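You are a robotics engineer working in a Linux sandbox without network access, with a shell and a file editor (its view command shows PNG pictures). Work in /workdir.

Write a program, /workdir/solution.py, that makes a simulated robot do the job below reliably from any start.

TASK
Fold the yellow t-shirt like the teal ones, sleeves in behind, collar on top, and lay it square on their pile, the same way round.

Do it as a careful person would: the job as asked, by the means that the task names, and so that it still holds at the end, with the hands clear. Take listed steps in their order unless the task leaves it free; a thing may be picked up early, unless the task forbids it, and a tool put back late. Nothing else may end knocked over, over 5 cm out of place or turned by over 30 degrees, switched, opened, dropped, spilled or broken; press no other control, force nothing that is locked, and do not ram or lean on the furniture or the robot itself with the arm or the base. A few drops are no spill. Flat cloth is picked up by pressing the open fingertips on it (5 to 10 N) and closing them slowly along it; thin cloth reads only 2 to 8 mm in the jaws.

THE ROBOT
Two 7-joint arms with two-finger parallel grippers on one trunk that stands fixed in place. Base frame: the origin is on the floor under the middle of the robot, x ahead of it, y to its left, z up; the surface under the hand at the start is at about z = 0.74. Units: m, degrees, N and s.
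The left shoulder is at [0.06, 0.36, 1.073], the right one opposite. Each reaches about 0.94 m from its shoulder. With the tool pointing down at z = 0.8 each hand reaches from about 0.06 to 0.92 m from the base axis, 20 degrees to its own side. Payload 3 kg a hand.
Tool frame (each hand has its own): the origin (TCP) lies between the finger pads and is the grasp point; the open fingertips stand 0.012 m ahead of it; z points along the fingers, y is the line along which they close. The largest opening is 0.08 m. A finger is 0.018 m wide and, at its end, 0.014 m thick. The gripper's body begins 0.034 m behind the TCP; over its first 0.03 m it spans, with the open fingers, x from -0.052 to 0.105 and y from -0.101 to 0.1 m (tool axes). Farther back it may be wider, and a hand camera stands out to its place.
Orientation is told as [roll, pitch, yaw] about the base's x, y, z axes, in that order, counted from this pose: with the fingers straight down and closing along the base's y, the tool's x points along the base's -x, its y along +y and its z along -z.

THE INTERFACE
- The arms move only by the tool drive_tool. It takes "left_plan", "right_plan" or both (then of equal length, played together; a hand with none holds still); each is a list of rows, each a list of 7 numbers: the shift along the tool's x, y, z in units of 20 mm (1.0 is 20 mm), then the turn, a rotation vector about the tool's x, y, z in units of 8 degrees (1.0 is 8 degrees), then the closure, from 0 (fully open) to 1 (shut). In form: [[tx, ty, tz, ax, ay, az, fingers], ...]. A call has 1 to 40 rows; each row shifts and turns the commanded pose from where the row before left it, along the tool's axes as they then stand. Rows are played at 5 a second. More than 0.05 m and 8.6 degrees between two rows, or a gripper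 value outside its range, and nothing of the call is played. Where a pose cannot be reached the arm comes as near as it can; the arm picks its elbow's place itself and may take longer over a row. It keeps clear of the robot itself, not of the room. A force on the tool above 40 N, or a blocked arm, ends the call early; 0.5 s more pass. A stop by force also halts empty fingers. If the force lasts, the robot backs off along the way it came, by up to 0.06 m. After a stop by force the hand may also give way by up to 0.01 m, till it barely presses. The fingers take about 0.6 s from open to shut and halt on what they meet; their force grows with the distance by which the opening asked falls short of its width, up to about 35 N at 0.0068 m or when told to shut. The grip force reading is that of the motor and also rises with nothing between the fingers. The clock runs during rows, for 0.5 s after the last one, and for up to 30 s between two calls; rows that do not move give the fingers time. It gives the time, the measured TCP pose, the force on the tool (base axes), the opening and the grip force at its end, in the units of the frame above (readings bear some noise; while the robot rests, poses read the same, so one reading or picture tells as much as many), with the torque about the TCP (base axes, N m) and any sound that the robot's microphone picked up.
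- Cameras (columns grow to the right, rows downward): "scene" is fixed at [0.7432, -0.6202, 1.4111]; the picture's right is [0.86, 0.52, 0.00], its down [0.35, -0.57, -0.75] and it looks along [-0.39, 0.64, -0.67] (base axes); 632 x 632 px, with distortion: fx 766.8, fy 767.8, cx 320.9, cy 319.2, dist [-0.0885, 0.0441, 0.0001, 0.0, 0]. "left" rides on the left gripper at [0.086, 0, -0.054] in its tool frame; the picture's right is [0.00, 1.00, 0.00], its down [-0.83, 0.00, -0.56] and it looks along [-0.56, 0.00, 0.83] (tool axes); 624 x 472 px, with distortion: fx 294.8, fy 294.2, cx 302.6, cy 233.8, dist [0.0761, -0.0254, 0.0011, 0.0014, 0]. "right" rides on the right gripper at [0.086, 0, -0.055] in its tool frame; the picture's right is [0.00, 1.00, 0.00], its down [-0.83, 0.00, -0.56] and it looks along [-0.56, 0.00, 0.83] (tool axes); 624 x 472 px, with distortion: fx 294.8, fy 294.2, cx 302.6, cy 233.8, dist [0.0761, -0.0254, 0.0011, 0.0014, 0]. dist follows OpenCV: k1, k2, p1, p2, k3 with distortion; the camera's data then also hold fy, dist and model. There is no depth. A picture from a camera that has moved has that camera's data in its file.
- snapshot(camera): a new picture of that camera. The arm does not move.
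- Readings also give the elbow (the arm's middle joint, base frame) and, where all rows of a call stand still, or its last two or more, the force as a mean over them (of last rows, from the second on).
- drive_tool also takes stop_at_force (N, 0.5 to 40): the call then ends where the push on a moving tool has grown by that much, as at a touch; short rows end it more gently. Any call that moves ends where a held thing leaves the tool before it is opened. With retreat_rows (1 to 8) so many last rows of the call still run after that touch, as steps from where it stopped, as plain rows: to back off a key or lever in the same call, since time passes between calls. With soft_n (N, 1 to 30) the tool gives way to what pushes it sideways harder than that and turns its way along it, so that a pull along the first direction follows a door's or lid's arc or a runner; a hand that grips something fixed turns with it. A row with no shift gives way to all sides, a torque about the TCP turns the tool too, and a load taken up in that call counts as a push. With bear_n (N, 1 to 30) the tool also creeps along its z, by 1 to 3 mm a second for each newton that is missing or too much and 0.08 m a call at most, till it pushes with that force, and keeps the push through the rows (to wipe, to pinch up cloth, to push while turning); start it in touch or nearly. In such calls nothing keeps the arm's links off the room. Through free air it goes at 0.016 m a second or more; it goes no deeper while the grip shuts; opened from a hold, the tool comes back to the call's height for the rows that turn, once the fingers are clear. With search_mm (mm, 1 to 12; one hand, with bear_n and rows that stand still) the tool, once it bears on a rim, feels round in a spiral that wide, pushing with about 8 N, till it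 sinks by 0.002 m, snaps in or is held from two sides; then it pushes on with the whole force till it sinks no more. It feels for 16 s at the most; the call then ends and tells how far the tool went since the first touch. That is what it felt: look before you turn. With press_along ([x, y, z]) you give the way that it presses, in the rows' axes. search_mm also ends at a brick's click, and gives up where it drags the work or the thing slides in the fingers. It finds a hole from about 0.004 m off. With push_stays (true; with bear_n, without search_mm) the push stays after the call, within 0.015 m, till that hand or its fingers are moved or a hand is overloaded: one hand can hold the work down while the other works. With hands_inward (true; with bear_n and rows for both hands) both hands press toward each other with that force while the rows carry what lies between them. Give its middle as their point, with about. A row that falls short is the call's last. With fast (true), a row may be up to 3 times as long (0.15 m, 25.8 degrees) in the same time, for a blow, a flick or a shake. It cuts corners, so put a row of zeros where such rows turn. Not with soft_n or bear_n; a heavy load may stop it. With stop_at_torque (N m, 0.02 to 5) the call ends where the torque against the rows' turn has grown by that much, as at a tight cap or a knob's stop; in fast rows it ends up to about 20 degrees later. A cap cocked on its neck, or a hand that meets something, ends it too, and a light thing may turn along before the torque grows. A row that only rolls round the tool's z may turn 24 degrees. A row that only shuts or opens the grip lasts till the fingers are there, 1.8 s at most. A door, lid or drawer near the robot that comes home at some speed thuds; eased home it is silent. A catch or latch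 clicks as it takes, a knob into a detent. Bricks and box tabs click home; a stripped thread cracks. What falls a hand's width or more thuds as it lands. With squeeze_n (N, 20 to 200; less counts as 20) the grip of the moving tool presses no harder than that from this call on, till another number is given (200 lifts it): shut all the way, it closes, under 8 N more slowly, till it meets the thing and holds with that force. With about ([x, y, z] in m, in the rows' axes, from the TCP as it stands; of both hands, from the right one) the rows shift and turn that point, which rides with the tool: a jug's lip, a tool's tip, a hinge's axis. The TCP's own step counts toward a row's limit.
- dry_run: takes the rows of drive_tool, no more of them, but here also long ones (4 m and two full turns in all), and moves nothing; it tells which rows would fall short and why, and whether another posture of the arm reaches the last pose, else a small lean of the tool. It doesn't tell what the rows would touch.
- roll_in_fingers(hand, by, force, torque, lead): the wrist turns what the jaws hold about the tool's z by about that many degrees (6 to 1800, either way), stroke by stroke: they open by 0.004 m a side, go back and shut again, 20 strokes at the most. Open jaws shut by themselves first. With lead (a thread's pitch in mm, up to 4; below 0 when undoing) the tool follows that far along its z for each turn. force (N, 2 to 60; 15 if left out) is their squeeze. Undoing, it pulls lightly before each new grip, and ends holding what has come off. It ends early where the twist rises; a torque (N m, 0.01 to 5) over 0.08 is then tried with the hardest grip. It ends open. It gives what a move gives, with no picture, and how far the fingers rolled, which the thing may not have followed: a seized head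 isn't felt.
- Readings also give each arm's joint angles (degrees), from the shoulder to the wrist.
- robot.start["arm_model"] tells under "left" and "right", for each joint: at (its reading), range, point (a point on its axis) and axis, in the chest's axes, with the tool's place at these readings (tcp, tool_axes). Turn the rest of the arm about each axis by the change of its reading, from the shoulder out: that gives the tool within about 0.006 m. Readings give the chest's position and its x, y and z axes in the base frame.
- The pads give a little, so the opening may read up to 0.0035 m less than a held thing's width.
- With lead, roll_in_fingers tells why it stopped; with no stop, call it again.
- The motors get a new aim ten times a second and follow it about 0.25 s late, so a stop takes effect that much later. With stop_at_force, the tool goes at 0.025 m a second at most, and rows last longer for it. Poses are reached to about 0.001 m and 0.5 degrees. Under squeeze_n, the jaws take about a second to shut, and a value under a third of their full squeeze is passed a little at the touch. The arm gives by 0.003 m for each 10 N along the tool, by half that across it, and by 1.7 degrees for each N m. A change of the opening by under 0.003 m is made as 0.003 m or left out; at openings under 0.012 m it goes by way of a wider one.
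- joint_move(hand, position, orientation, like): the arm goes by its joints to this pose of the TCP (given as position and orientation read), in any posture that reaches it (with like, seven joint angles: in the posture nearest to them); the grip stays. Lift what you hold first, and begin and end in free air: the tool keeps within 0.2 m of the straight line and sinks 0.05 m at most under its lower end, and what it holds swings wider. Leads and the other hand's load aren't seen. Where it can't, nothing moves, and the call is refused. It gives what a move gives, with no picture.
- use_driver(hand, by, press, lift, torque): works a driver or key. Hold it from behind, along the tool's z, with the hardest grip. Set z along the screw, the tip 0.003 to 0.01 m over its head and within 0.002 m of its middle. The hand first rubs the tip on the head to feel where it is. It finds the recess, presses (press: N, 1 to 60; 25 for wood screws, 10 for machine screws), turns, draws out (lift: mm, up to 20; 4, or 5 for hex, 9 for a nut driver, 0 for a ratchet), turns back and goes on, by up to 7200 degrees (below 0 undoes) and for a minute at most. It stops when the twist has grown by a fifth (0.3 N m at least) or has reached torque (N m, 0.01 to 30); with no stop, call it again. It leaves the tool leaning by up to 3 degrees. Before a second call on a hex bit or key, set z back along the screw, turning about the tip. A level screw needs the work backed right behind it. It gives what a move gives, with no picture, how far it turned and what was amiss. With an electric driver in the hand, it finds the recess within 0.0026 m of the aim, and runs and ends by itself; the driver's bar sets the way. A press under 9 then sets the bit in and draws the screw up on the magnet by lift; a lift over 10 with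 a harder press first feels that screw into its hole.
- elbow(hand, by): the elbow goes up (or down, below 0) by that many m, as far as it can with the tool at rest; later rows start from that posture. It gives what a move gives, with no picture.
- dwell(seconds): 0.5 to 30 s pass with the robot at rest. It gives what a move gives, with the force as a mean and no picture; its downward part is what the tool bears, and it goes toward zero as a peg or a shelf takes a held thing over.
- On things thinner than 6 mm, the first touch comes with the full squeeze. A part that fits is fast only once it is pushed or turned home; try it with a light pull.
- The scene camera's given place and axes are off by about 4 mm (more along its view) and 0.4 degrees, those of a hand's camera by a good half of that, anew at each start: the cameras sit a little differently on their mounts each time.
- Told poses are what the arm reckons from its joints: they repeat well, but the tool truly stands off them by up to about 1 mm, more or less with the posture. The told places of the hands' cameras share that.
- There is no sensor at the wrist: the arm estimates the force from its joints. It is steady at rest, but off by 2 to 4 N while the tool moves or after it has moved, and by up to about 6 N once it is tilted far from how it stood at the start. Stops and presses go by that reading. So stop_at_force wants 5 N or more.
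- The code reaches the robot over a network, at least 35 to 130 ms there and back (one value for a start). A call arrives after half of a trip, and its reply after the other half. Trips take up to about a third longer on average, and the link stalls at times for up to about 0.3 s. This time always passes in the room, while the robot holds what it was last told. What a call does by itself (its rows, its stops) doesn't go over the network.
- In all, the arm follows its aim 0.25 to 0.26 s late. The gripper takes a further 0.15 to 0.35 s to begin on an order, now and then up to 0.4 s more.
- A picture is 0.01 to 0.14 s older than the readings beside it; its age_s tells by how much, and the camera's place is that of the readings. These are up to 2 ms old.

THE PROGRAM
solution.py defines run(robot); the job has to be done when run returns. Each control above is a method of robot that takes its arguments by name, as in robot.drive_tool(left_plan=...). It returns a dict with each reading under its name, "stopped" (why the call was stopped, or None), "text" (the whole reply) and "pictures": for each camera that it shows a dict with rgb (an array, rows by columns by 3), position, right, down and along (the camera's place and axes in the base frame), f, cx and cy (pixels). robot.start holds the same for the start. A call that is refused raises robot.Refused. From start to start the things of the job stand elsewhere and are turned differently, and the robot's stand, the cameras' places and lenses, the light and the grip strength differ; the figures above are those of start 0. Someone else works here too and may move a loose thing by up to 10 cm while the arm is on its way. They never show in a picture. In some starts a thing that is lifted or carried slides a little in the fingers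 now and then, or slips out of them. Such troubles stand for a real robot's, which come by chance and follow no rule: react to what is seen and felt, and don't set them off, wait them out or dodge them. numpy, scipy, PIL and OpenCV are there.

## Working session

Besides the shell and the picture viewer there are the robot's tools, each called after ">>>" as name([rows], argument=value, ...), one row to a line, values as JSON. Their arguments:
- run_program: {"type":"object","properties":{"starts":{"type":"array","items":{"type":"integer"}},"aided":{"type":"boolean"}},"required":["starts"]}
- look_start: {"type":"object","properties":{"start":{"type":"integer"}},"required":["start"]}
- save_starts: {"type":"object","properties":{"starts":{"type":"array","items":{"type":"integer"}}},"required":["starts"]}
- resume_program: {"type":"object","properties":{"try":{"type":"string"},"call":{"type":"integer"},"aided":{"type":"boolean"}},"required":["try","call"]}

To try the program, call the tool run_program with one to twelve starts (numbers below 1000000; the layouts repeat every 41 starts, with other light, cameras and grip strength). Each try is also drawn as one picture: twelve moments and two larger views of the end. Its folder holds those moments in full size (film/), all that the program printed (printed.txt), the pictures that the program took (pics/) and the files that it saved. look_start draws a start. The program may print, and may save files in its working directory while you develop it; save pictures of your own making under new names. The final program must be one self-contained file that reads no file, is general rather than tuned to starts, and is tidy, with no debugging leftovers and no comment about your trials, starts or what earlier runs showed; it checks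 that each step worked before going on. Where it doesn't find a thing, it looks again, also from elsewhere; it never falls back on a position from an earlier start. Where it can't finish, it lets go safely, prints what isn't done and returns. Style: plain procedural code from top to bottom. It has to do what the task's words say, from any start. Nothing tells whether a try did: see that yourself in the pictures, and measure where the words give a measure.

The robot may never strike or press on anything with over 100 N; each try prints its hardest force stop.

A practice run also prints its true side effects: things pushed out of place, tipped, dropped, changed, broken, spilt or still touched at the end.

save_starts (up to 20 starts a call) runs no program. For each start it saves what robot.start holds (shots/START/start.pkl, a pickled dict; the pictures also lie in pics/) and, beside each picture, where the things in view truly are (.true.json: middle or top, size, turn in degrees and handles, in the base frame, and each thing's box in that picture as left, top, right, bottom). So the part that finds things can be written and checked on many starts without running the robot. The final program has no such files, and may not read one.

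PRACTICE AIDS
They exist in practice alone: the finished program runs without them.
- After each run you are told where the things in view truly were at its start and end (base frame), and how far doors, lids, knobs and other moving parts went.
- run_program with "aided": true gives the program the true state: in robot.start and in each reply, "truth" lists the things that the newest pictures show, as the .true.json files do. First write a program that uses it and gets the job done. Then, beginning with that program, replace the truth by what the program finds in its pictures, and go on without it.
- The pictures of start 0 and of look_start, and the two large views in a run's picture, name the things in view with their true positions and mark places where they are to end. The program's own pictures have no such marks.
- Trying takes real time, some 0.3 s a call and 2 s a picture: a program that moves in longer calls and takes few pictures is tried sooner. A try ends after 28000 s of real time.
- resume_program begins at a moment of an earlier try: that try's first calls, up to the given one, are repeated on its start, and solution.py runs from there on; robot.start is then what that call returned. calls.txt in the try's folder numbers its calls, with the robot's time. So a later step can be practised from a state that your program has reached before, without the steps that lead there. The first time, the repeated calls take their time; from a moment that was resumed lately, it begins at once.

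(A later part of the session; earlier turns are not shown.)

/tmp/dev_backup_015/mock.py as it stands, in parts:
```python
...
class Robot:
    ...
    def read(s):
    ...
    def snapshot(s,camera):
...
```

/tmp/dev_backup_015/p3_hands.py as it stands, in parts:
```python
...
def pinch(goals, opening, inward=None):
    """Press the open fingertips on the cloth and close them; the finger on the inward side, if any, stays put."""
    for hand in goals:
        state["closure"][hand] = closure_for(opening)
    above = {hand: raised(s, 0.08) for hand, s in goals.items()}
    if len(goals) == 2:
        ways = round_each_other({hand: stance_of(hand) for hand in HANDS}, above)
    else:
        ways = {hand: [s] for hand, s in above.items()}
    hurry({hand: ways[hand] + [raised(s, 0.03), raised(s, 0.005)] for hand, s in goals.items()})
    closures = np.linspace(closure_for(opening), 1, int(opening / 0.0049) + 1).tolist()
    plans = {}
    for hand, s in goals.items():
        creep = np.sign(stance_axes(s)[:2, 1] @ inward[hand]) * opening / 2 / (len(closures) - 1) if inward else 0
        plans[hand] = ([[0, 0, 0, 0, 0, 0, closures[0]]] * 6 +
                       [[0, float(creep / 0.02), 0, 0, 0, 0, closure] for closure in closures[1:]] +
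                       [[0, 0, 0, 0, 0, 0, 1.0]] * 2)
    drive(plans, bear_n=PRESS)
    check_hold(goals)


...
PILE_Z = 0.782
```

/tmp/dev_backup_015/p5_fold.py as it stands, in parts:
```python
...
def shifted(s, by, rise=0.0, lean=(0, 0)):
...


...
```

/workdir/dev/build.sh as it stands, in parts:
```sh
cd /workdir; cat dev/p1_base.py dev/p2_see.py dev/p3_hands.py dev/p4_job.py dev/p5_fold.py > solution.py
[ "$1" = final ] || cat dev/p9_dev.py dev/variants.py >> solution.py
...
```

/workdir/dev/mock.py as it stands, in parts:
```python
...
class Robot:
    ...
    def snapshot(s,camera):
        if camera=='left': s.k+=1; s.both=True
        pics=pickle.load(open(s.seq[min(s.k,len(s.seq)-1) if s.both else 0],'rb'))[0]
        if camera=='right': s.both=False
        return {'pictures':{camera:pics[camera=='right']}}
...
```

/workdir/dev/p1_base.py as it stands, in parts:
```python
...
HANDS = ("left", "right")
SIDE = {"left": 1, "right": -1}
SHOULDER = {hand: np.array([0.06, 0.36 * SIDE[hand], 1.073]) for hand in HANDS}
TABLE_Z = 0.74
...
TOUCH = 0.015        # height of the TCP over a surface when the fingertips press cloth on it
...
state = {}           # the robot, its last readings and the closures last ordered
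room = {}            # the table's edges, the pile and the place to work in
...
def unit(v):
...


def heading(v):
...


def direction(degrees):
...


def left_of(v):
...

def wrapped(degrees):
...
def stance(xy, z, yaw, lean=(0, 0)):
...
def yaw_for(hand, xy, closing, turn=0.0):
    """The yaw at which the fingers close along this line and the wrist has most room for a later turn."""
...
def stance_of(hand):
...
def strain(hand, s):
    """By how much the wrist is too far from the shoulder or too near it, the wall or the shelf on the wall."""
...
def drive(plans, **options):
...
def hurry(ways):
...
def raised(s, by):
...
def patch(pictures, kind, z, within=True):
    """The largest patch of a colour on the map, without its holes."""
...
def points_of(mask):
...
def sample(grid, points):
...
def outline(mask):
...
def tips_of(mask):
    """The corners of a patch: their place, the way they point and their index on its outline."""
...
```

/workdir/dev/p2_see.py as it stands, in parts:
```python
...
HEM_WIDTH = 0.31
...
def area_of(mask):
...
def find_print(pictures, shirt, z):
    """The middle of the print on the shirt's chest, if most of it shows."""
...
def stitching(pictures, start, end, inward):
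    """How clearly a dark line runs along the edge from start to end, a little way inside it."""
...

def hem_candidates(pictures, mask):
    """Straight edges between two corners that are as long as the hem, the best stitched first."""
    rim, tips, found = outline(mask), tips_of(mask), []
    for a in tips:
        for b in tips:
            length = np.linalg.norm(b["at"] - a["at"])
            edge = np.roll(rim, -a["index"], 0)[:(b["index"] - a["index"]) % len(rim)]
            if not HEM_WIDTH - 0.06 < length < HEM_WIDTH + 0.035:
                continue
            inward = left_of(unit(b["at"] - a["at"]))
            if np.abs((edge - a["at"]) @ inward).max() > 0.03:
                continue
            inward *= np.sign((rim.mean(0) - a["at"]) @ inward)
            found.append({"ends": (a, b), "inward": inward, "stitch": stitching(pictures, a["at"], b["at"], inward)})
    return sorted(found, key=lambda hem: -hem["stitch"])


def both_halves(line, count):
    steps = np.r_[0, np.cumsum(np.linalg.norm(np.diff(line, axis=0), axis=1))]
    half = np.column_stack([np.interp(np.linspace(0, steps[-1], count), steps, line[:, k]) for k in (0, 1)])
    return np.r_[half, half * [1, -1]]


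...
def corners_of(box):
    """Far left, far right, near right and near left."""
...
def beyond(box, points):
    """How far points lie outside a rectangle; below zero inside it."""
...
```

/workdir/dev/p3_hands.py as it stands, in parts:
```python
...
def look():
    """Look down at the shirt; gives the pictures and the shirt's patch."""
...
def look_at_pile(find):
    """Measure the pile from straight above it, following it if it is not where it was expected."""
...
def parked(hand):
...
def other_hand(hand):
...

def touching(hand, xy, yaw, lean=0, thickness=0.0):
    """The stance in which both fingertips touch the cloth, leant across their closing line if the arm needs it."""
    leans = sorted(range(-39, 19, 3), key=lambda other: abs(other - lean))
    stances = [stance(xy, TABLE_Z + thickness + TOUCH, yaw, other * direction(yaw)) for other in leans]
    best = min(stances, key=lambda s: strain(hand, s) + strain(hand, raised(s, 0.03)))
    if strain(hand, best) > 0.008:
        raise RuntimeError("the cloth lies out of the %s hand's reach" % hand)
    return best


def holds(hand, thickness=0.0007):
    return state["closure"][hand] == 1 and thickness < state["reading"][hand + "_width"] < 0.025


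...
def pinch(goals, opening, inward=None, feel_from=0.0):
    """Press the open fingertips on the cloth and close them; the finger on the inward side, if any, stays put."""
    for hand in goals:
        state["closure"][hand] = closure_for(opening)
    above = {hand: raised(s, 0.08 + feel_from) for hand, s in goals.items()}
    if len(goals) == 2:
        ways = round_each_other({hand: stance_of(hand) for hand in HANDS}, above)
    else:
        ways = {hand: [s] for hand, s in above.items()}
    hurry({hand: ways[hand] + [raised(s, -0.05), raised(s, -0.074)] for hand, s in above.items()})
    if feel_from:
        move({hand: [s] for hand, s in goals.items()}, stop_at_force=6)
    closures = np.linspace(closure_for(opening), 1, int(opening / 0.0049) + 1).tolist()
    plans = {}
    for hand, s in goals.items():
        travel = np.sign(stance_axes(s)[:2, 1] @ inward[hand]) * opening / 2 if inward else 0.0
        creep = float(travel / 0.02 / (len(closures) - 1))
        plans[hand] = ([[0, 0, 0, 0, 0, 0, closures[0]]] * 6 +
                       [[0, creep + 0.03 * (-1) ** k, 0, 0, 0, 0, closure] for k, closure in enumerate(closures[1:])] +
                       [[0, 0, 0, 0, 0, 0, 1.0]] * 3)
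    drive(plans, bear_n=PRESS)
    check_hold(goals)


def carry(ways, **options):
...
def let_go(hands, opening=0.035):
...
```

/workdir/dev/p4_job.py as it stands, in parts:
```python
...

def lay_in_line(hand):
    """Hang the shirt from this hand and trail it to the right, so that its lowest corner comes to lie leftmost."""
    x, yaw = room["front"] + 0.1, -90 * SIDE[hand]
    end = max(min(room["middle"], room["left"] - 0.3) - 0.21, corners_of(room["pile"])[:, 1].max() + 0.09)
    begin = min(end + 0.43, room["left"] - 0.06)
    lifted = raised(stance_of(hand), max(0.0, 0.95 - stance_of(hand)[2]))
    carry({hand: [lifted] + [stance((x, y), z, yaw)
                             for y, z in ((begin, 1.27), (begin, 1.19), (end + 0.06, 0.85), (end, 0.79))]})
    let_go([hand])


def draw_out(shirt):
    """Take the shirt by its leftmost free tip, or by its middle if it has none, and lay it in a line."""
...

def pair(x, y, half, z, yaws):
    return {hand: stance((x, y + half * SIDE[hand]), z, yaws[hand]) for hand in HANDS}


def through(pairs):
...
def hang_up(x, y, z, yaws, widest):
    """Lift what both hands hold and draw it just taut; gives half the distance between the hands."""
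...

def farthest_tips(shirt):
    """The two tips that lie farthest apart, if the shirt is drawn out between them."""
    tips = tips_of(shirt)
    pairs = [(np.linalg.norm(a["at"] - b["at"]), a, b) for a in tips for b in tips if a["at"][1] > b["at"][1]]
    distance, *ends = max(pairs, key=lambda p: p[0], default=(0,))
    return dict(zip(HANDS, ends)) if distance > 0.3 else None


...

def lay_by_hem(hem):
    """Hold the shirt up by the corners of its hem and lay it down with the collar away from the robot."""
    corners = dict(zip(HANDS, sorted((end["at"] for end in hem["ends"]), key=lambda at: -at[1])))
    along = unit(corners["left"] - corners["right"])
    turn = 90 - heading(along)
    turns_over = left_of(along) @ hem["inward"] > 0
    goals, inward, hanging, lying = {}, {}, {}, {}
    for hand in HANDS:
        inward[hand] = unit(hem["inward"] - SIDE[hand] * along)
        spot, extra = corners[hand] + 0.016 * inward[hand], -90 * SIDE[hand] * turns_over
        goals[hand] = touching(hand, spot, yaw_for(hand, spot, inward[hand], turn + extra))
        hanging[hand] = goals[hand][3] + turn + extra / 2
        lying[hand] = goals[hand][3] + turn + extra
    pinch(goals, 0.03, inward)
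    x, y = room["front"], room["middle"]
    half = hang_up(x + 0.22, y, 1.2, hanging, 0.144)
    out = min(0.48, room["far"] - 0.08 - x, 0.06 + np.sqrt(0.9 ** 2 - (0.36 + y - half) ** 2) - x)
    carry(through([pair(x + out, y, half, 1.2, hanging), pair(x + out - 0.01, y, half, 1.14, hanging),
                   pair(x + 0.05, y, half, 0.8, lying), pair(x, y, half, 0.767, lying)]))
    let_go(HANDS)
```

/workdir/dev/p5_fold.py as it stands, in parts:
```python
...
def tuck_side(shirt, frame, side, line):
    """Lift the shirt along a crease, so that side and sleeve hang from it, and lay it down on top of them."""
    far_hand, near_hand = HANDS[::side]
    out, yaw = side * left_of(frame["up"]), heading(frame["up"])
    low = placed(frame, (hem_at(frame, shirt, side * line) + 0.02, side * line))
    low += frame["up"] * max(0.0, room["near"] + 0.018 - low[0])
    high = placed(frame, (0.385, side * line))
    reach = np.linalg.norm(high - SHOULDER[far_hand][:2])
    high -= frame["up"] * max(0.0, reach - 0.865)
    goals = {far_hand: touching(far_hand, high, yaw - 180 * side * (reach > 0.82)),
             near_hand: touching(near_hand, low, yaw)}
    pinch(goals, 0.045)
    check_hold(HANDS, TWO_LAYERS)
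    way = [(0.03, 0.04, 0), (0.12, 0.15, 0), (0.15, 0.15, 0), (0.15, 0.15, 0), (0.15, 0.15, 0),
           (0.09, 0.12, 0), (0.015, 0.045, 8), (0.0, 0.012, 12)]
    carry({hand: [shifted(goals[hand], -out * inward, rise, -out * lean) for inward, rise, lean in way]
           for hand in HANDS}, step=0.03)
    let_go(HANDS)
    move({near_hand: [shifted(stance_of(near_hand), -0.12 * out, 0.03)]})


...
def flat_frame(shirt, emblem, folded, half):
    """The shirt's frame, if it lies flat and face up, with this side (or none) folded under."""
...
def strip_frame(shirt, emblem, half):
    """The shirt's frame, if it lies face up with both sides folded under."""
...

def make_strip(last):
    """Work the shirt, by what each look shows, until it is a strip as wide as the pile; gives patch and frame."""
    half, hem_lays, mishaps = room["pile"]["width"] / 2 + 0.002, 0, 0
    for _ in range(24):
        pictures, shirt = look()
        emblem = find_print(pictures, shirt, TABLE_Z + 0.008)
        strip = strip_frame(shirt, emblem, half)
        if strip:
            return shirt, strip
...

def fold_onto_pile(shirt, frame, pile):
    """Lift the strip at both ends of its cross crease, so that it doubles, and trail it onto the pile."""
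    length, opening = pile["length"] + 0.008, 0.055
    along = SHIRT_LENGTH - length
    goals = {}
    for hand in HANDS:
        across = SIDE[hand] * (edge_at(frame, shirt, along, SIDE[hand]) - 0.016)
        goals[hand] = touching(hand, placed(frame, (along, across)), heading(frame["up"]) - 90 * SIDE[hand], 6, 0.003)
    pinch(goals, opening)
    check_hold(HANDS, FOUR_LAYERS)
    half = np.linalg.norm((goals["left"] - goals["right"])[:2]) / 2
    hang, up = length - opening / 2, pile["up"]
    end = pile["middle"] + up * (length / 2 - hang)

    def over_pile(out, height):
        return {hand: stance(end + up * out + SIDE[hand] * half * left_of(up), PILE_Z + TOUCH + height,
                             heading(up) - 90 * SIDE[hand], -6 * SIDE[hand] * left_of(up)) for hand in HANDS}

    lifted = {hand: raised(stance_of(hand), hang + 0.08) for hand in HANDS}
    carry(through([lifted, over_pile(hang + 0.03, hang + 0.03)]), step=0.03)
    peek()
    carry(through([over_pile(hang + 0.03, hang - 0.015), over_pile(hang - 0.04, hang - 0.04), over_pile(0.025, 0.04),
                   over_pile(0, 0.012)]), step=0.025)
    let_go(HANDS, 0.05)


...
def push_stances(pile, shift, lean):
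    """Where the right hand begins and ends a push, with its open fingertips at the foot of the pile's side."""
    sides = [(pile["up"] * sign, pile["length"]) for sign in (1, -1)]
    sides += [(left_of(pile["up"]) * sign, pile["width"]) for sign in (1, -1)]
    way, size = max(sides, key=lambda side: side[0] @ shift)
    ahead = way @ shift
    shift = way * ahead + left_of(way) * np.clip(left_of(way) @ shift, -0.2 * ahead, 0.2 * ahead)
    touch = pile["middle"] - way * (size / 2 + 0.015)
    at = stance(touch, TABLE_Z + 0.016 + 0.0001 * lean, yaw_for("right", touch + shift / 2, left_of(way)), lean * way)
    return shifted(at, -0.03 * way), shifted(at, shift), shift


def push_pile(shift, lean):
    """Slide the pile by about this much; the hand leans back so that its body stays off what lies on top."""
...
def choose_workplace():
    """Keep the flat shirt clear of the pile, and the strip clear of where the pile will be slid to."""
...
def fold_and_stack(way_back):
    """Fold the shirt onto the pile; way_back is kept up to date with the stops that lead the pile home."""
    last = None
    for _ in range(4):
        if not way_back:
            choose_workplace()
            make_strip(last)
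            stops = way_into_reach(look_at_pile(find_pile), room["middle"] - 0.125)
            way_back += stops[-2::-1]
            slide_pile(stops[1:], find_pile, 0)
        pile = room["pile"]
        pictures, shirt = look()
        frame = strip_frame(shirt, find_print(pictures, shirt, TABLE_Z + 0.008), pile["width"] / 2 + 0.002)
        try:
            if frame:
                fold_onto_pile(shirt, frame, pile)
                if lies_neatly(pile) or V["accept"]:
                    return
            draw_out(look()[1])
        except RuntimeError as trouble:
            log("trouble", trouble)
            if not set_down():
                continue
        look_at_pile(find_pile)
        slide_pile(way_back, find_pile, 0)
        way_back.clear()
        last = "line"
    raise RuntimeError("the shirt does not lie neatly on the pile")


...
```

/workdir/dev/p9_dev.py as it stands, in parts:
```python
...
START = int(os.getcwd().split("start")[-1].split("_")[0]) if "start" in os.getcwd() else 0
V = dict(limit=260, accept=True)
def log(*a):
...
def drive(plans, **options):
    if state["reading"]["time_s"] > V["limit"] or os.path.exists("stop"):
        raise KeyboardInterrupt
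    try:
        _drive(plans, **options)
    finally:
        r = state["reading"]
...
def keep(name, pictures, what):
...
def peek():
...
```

```bash
cd /workdir && python3 - <<'E'
def sub(f,a,b,new):
    p=open(f).read(); i=p.index(a); j=p.index(b,i) if b else len(p); open(f,'w').write(p[:i]+new+p[j:])
sub('dev/p2_see.py','def hem_candidates','def both_halves','''def find_hem(pictures, mask, in_front):
    """The stitched edge between two corners: the one that faces the robot if in_front, else one that does not."""
    rim, tips, found = outline(mask), tips_of(mask), []
    for a in tips:
        for b in tips:
            length = np.linalg.norm(b["at"] - a["at"])
            edge = np.roll(rim, -a["index"], 0)[:(b["index"] - a["index"]) % len(rim)]
            if not 0.65 * HEM_WIDTH < length < 1.06 * HEM_WIDTH:
                continue
            inward = left_of(unit(b["at"] - a["at"]))
            inward *= np.sign((rim.mean(0) - a["at"]) @ inward)
            if (np.abs((edge - a["at"]) @ inward).max() < 0.03 and ((rim - a["at"]) @ inward).max() > 0.25 and
                    (inward[0] > 0.5) == in_front):
                found.append({"ends": (a, b), "inward": inward, "stitch": stitching(pictures, a["at"], b["at"], inward)})
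    least = 0 if in_front else 0.045
    return max((hem for hem in found if hem["stitch"] >= least), key=lambda hem: hem["stitch"], default=None)


''')
sub('dev/p3_hands.py','def touching','def holds','''def touching(hand, xy, yaw, lean=0, thickness=0.0, play=0):
    """The stance in which both fingertips touch the cloth. If the arm needs it, the tool leans across the
    closing line, and turns by up to play."""
    options = sorted(((turn, other) for turn in range(-play, play + 1, 10) for other in range(-39, 19, 3)),
                     key=lambda option: 1.5 * abs(option[0]) + abs(option[1] - lean))
    stances = [stance(xy, TABLE_Z + thickness + TOUCH, yaw + turn, other * direction(yaw + turn))
               for turn, other in options]
    best = min(stances, key=lambda s: strain(hand, s) + strain(hand, raised(s, 0.03)))
    if strain(hand, best) > 0.008:
        raise RuntimeError("the cloth lies out of the %s hand's reach" % hand)
    return best


''')
p=open('dev/p3_hands.py').read()
p=p.replace("[[0, creep + 0.03 * (-1) ** k, 0, 0, 0, 0, closure] for k, closure in enumerate(closures[1:])]","[[0, creep, 0, 0, 0, 0, closure] for closure in closures[1:]]").replace("1.0]] * 3)","1.0]] * 2)")
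open('dev/p3_hands.py','w').write(p)
sub('dev/p4_job.py','def lay_in_line','def pair','''def pinch_tip(hand, shirt, tip, turn, under=0.0):
    """Pinch across a tip, with both fingertips on cloth; gives the yaw that the hand has after a later turn."""
    across = left_of(tip["out"])
    line = tip["at"] - 0.02 * tip["out"] + np.arange(-0.035, 0.035, 0.001)[:, None] * across
    cloth = line[(sample(shirt.astype("f"), line) > 0.5) | (np.arange(len(line)) == 35)]
    spot, opening = cloth.mean(0), np.clip(len(cloth) * 0.001 - 0.012, 0.018, 0.04)
    goal = touching(hand, spot, yaw_for(hand, spot, across, turn), thickness=under + 0.003, play=40)
    pinch({hand: goal}, opening, feel_from=0.02)
    return goal[3] + turn


def trail_aside(hand):
    """Hang the shirt from this hand and trail it to the hand's side, so that its lowest corner lies farthest off."""
    x, yaw = room["front"] + 0.1, -90 * SIDE[hand]
    right = max(room["middle"] - 0.29, corners_of(room["pile"])[:, 1].max() + 0.07)
    begin, end = (right, min(right + 0.5, room["left"] - 0.07))[::SIDE[hand]]
    lifted = raised(stance_of(hand), max(0.0, 0.95 - stance_of(hand)[2]))
    carry({hand: [lifted] + [stance((x, begin), 1.28, yaw)] * V["pause"] +
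           [stance((x, y), z, yaw) for y, z in ((begin, 1.2), (end - 0.08 * SIDE[hand], 0.86), (end, 0.82))]})


def open_out(shirt, toward):
    """Take the shirt by the tip that lies farthest that way, then by the corner that hangs lowest from it; hold it
    taut between the two and lay it down, trailing it toward the robot."""
    free = [tip for tip in tips_of(shirt) if beyond(room["pile"], tip["at"]) > 0.04 and
            room["near"] < tip["at"][0] < min(room["far"] - 0.1, 0.82) and tip["at"][1] < room["left"]]
    tip = max(free, key=lambda tip: tip["at"] @ toward, default={"at": points_of(shirt).mean(0), "out": direction(90)})
    reach = {hand: np.linalg.norm(tip["at"] - SHOULDER[hand][:2]) for hand in HANDS}
    first = "right" if reach["right"] < max(0.87, reach["left"]) else "left"
    second = other_hand(first)
    hurry({second: [parked(second)]})
    under = PILE_Z - TABLE_Z if beyond(room["pile"], tip["at"]) < 0.04 else 0.0
    turn = SIDE[first] * (100 - (SIDE[first] * heading(tip["out"]) + 10) % 360)
    pinch_tip(first, shirt, tip, turn if V["turn"] else 0, under)
    trail_aside(first)
    held = stance_of(first)[:2]
    state["closure"][second] = 0.0
    hurry({second: [stance(held + (0.04, 0.42 * SIDE[second]), 1.04, 0, (-20, 0))]})
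    pictures = [snapshot(second)]
    keep("line", pictures, held)
    line = patch(pictures, "shirt", TABLE_Z + 0.008)
    tips = tips_of(line) if area_of(line) > 0.005 else []
    if not tips:
        raise RuntimeError("the trailing end is not in sight")
    end = max(tips, key=lambda tip: np.linalg.norm(tip["at"] - held))
    yaws = {first: -90 * SIDE[first],
            second: pinch_tip(second, line, end, wrapped(90 * SIDE[second] - heading(end["out"])))}
    x, y = room["front"] + 0.02, max(0.0, corners_of(room["pile"])[:, 1].max() + 0.27)
    half = hang_up(x + 0.2, y, 1.1, yaws, 0.225)
    carry(through([pair(x + out, y, half, z, yaws) for out, z in ((0.32, 1.09), (0.3, 1.03), (0.05, 0.8), (0, 0.775))]))
    let_go(HANDS)


def set_down():
    """After a mishap: free both hands without letting the shirt fall."""
    aloft = [hand for hand in HANDS if holds(hand) and stance_of(hand)[2] > PILE_Z + 0.06][:1]
    free = [hand for hand in HANDS if hand not in aloft]
    drive({hand: [[0, 0, -0.4, 0, 0, 0, state["closure"][hand]]] for hand in free})
    let_go(free, 0.055)
    for hand in aloft:
        away = shifted(stance_of(free[0]), (0, 0.1 * SIDE[free[0]]), 0.03)
        hurry({free[0]: [away, parked(free[0])]})
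        trail_aside(hand)
        let_go([hand])


''')
sub('dev/p4_job.py','def farthest_tips','def lay_by_hem','')
p=open('dev/p4_job.py').read()
p=p.replace("turn + extra))\n","turn + extra), play=30)\n")
p=p.replace('''    out = min(0.48''','''    if V["shake"]:
        dx, dz = V["shake"]
        carry(through([pair(x + 0.22 + dx * k, y, half - 0.004, 1.24 + dz * k, hanging) for k in (0, 1, -1, 1, -1, 1, -1, 1, -1, 0)]),
              step=0.145, fast=True)
    peek()
    out = min(0.48''').replace("0.767, lying",'V["drop"], lying')
p+='''

def pull_sleeves(shirt):
    """Take both sleeves and draw them apart, so that the chest lies flat and the seams at its edges."""
    rim, goals, inward = outline(shirt), {}, {}
    for hand in HANDS:
        reach = rim @ (0.25, SIDE[hand])
        inward[hand] = np.array([0.0, -SIDE[hand]])
        spot = rim[reach > reach.max() - 0.008].mean(0) + 0.016 * inward[hand]
        goals[hand] = touching(hand, spot, 0, thickness=0.003)
    pinch(goals, 0.03, inward)
    middle = (goals["left"] + goals["right"]) / 2
    middle[1] = (middle[1] + room["middle"]) / 2
    half = (goals["left"] - goals["right"])[1] / 2 - 0.015

    def apart(half, rise):
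        return {hand: shifted(middle, (0.012, SIDE[hand] * half), rise) for hand in HANDS}

    carry(through([apart(half, 0.06)]))
    carry(through([apart(min(half + 0.05, 0.235), 0.06)]), stop_at_force=5)
    half = (stance_of("left") - stance_of("right"))[1] / 2
    carry(through([apart(half - 0.008, 0.01)]), step=0.02)
    let_go(HANDS)
'''
open('dev/p4_job.py','w').write(p)
sub('dev/p5_fold.py','def make_strip','def fold_onto_pile','''def make_strip():
    """Work the shirt, by what each look shows, until it is a strip as wide as the pile."""
    half, done, mishaps = room["pile"]["width"] / 2 + 0.002, [], 0
    for _ in range(24):
        pictures, shirt = look()
        emblem = find_print(pictures, shirt, TABLE_Z + 0.008)
        if strip_frame(shirt, emblem, half):
            return
        flat, half_done = (flat_frame(shirt, emblem, folded, half) for folded in (0, 1))
        face_up = area_of(patch(pictures, "pink", TABLE_Z, shirt)) > 0.002
        hem = find_hem(pictures, shirt, "hem" in done)
        last = done[-1] if done and mishaps < 3 else None
        log("area", area_of(shirt), emblem, hem and hem["stitch"], done)
        try:
            if last == "hem" and face_up and area_of(shirt) > 0.1:
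                pull_sleeves(shirt)
                done.append("sleeves")
            elif last and (half_done or flat):
                tuck_side(shirt, half_done or flat, -1 if half_done else 1, half - 0.008)
                done.append("tuck")
            elif hem and (last == "open" or last in ("hem", "sleeves") and face_up and done.count("hem") < 2):
                lay_by_hem(hem)
                done.append("hem")
            else:
                # The shirt turns over if the right hand takes the left end of its hem.
                open_out(shirt, (-1, -1 if face_up else 1) if "hem" in done else (1, 0) if done else (0, 1))
                done = ["open"]
            mishaps = 0
        except RuntimeError as trouble:
            log("trouble", trouble)
            mishaps += 1
            if any(holds(hand) and stance_of(hand)[2] > 0.8 for hand in HANDS):
                done = []
            set_down()
    raise RuntimeError("the shirt would not lie flat with its sleeves folded in")


''')
p=open('dev/p5_fold.py').read()
p=p.replace("side * line) + 0.02, side * line))","side * line) + 0.035, side * line))")
p=p.replace('''    carry({hand: [shifted(goals[hand], -out * inward, rise, -out * lean) for''','''    taut = {far_hand: frame["up"] * V["taut"] / 3, near_hand: -frame["up"] * V["taut"] * 2 / 3}
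    carry({hand: [shifted(goals[hand], taut[hand] - out * inward, rise, -out * lean) for''')
p=p.replace("make_strip(last)","make_strip()").replace("draw_out(look()[1])","raise KeyboardInterrupt")
p=p.replace("TABLE_Z + 0.016 + 0.0001 * lean",'TABLE_Z + V["clear"] + 0.012 + 0.00012 * lean')
open('dev/p5_fold.py','w').write(p)
E
cat > dev/variants.py <<'E'
STARTS=[0,1,2,5,10,12,16,19,26,27,28,39]; K=STARTS.index(START) if START in STARTS else 0
V.update(slack=1.6, limit=205, pause=6, turn=K%2, shake=[0,(0.07,0),(0.03,0.06)][K%3], drop=[0.767,0.785][K//6], taut=[0.012,0.022][K//2%2], clear=0.002)
_fs=fold_and_stack
def fold_and_stack(w):
    if START in (0,2,10,16,19,27):
        home=look_at_pile(find_pile)
        for lean in ((12,20) if K%4 else (16,20)):
            try:
                push_pile(-room["pile"]["up"]*.06,0); look_at_pile(find_pile)
                log("PUSHTEST",lean); push_pile(home["middle"]-room["pile"]["middle"],lean)
            except RuntimeError as e: log("PUSHFAIL",lean,e); set_down()
            look_at_pile(find_pile)
        V["limit"]+=state["reading"]["time_s"]
    choose_workplace(); make_strip(); raise KeyboardInterrupt
E
sh dev/build.sh; sed -i "s/if camera=='left': s.k+=1; s.both=True/if camera=='scene': s.skip=2; return {}\n        if getattr(s,'skip',0): s.skip-=1; return {}\n        if camera=='left': s.k+=1; s.both=True/" dev/mock.py; python3 dev/mock.py 1 006_start11/{survey,l0} 016_start28/{l01,l02,l03,l03,l04,l05} 2>&1 | cut -c1-150 | sed 's/F\[0 0 0\]//g' | grep -vE "flat|strip" | head -48
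```

```text
Traceback (most recent call last):
  File "/workdir/dev/mock.py", line 4, in <module>
    sys.path.insert(0,'/workdir'); import solution as S
                                   ^^^^^^^^^^^^^^^^^^^^
  File "/workdir/solution.py", line 1005, in <module>
    globals()[_n] = _named(globals()[_n])
                           ~~~~~~~~~^^^^
KeyError: 'draw_out'
```

```bash
cd /workdir && ls dev runs && cat dev/build.sh && cat dev/p9_dev.py && cat dev/variants.py && wc -l dev/p*.py
```

```text
dev:
__pycache__
build.sh
geo.py
hemeval.py
hemset.py
kin.py
lib.py
mock.py
mont.py
o.png
o2.png
old_folds.py
p1_base.py
p2_see.py
p3_hands.py
p4_job.py
p5_fold.py
p9_dev.py
pick.py
sheet.py
sheet0.png
sheet1.png
sheet2.png
sheet3.png
sheet4.png
stages.py
t.py
t2.py
t3.py
t4.py
t5.py
variants.py

runs:
002_start1
004_start0
005_start0
005_start1
005_start2
006_start0
006_start1
006_start10
006_start11
006_start2
006_start3
006_start4
006_start5
006_start6
006_start7
006_start8
006_start9
007_start4
008_start4
009_start0
009_start1
009_start10
009_start11
009_start2
009_start3
009_start4
009_start5
009_start6
009_start7
009_start8
009_start9
010_start1
011_start1
012_start12
013_start10
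014_start0
014_start19
014_start2
014_start22
014_start25
014_start27
014_start28
014_start31
014_start39
014_start5
015_start2
015_start33
015_start5
015_start9
016_start0
016_start1
016_start10
016_start12
016_start16
016_start19
016_start2
016_start26
016_start27
016_start28
016_start39
016_start5
cd /workdir; cat dev/p1_base.py dev/p2_see.py dev/p3_hands.py dev/p4_job.py dev/p5_fold.py > solution.py
[ "$1" = final ] || cat dev/p9_dev.py dev/variants.py >> solution.py
python3 -c "import ast;ast.parse(open('solution.py').read())"


# ================= development only
import os, pickle, time
np.set_printoptions(precision=3, suppress=True, linewidth=250, legacy="1.25")
START = int(os.getcwd().split("start")[-1].split("_")[0]) if "start" in os.getcwd() else 0
V = dict(limit=260, accept=True)
def log(*a):
    if "reading" not in state: return
    with open("log.txt", "a") as f:
        print("%.1f" % state["reading"]["time_s"], *[round(float(x), 4) if isinstance(x, (float, np.floating)) else x for x in a], file=f)
_drive, _look, _snapshot = drive, look, snapshot
def drive(plans, **options):
    if state["reading"]["time_s"] > V["limit"] or os.path.exists("stop"):
        raise KeyboardInterrupt
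    try:
        _drive(plans, **options)
    finally:
        r = state["reading"]
        log("   ", len(next(iter(plans.values()))), *options, *["%s %s %s w%.1f F%s" % (h[0], np.round(r[h + "_position"], 3), np.round(stance_of(h)[3:]), 1000 * r[h + "_width"], np.round(r[h + "_wrist_force"])) for h in plans], r["stopped"] or "")
def snapshot(hand):
    r = state["robot"].snapshot(camera=hand)
    state["truth"] = r.get("truth")
    return read_colours(r["pictures"][hand])
def slim(pictures):
    return [{k: v for k, v in p.items() if k == "rgb" or np.ndim(v) < 2} for p in pictures]
def keep(name, pictures, what):
    n = state[name] = state.get(name, -1) + 1
    pickle.dump((slim(pictures), state["truth"], dict(room), what), open("%s%02d.pkl" % (name, n), "wb"))
def look():
    pictures, shirt = _look()
    n = state["looks"] = state.get("looks", -1) + 1
    tee = [t for t in state["truth"] or [] if t["name"][0] == "y"]
    pickle.dump((slim(pictures), tee[0] if tee else None, dict(room), state.get("did", "")), open("l%02d.pkl" % n, "wb"))
    log("LOOK", n, tee and (tee[0]["top_z"], tee[0]["lies_open"]))
    return pictures, shirt
def peek():
    for c in ("scene", "left", "right"):
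        state["robot"].snapshot(camera=c)
def _named(f):
    def g(*a, **k):
        log("==", f.__name__); state["did"] = f.__name__
        return f(*a, **k)
    return g
for _n in "draw_out stretch lay_by_hem tuck_side fold_onto_pile push_pile set_down".split():
    globals()[_n] = _named(globals()[_n])
_run = run
def run(robot):
    try:
        _run(robot)
    except KeyboardInterrupt:
        print("LIMIT")
    log("END", V)
STARTS=[0,1,2,5,10,12,16,19,26,27,28,39]; K=STARTS.index(START) if START in STARTS else 0
V.update(slack=1.6, limit=205, pause=6, turn=K%2, shake=[0,(0.07,0),(0.03,0.06)][K%3], drop=[0.767,0.785][K//6], taut=[0.012,0.022][K//2%2], clear=0.002)
_fs=fold_and_stack
def fold_and_stack(w):
    if START in (0,2,10,16,19,27):
        home=look_at_pile(find_pile)
        for lean in ((12,20) if K%4 else (16,20)):
            try:
                push_pile(-room["pile"]["up"]*.06,0); look_at_pile(find_pile)
                log("PUSHTEST",lean); push_pile(home["middle"]-room["pile"]["middle"],lean)
            except RuntimeError as e: log("PUSHFAIL",lean,e); set_down()
            look_at_pile(find_pile)
        V["limit"]+=state["reading"]["time_s"]
    choose_workplace(); make_strip(); raise KeyboardInterrupt
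  300 dev/p1_base.py
  146 dev/p2_see.py
  127 dev/p3_hands.py
  136 dev/p4_job.py
  250 dev/p5_fold.py
   53 dev/p9_dev.py
   15 dev/pick.py
 1027 total
```

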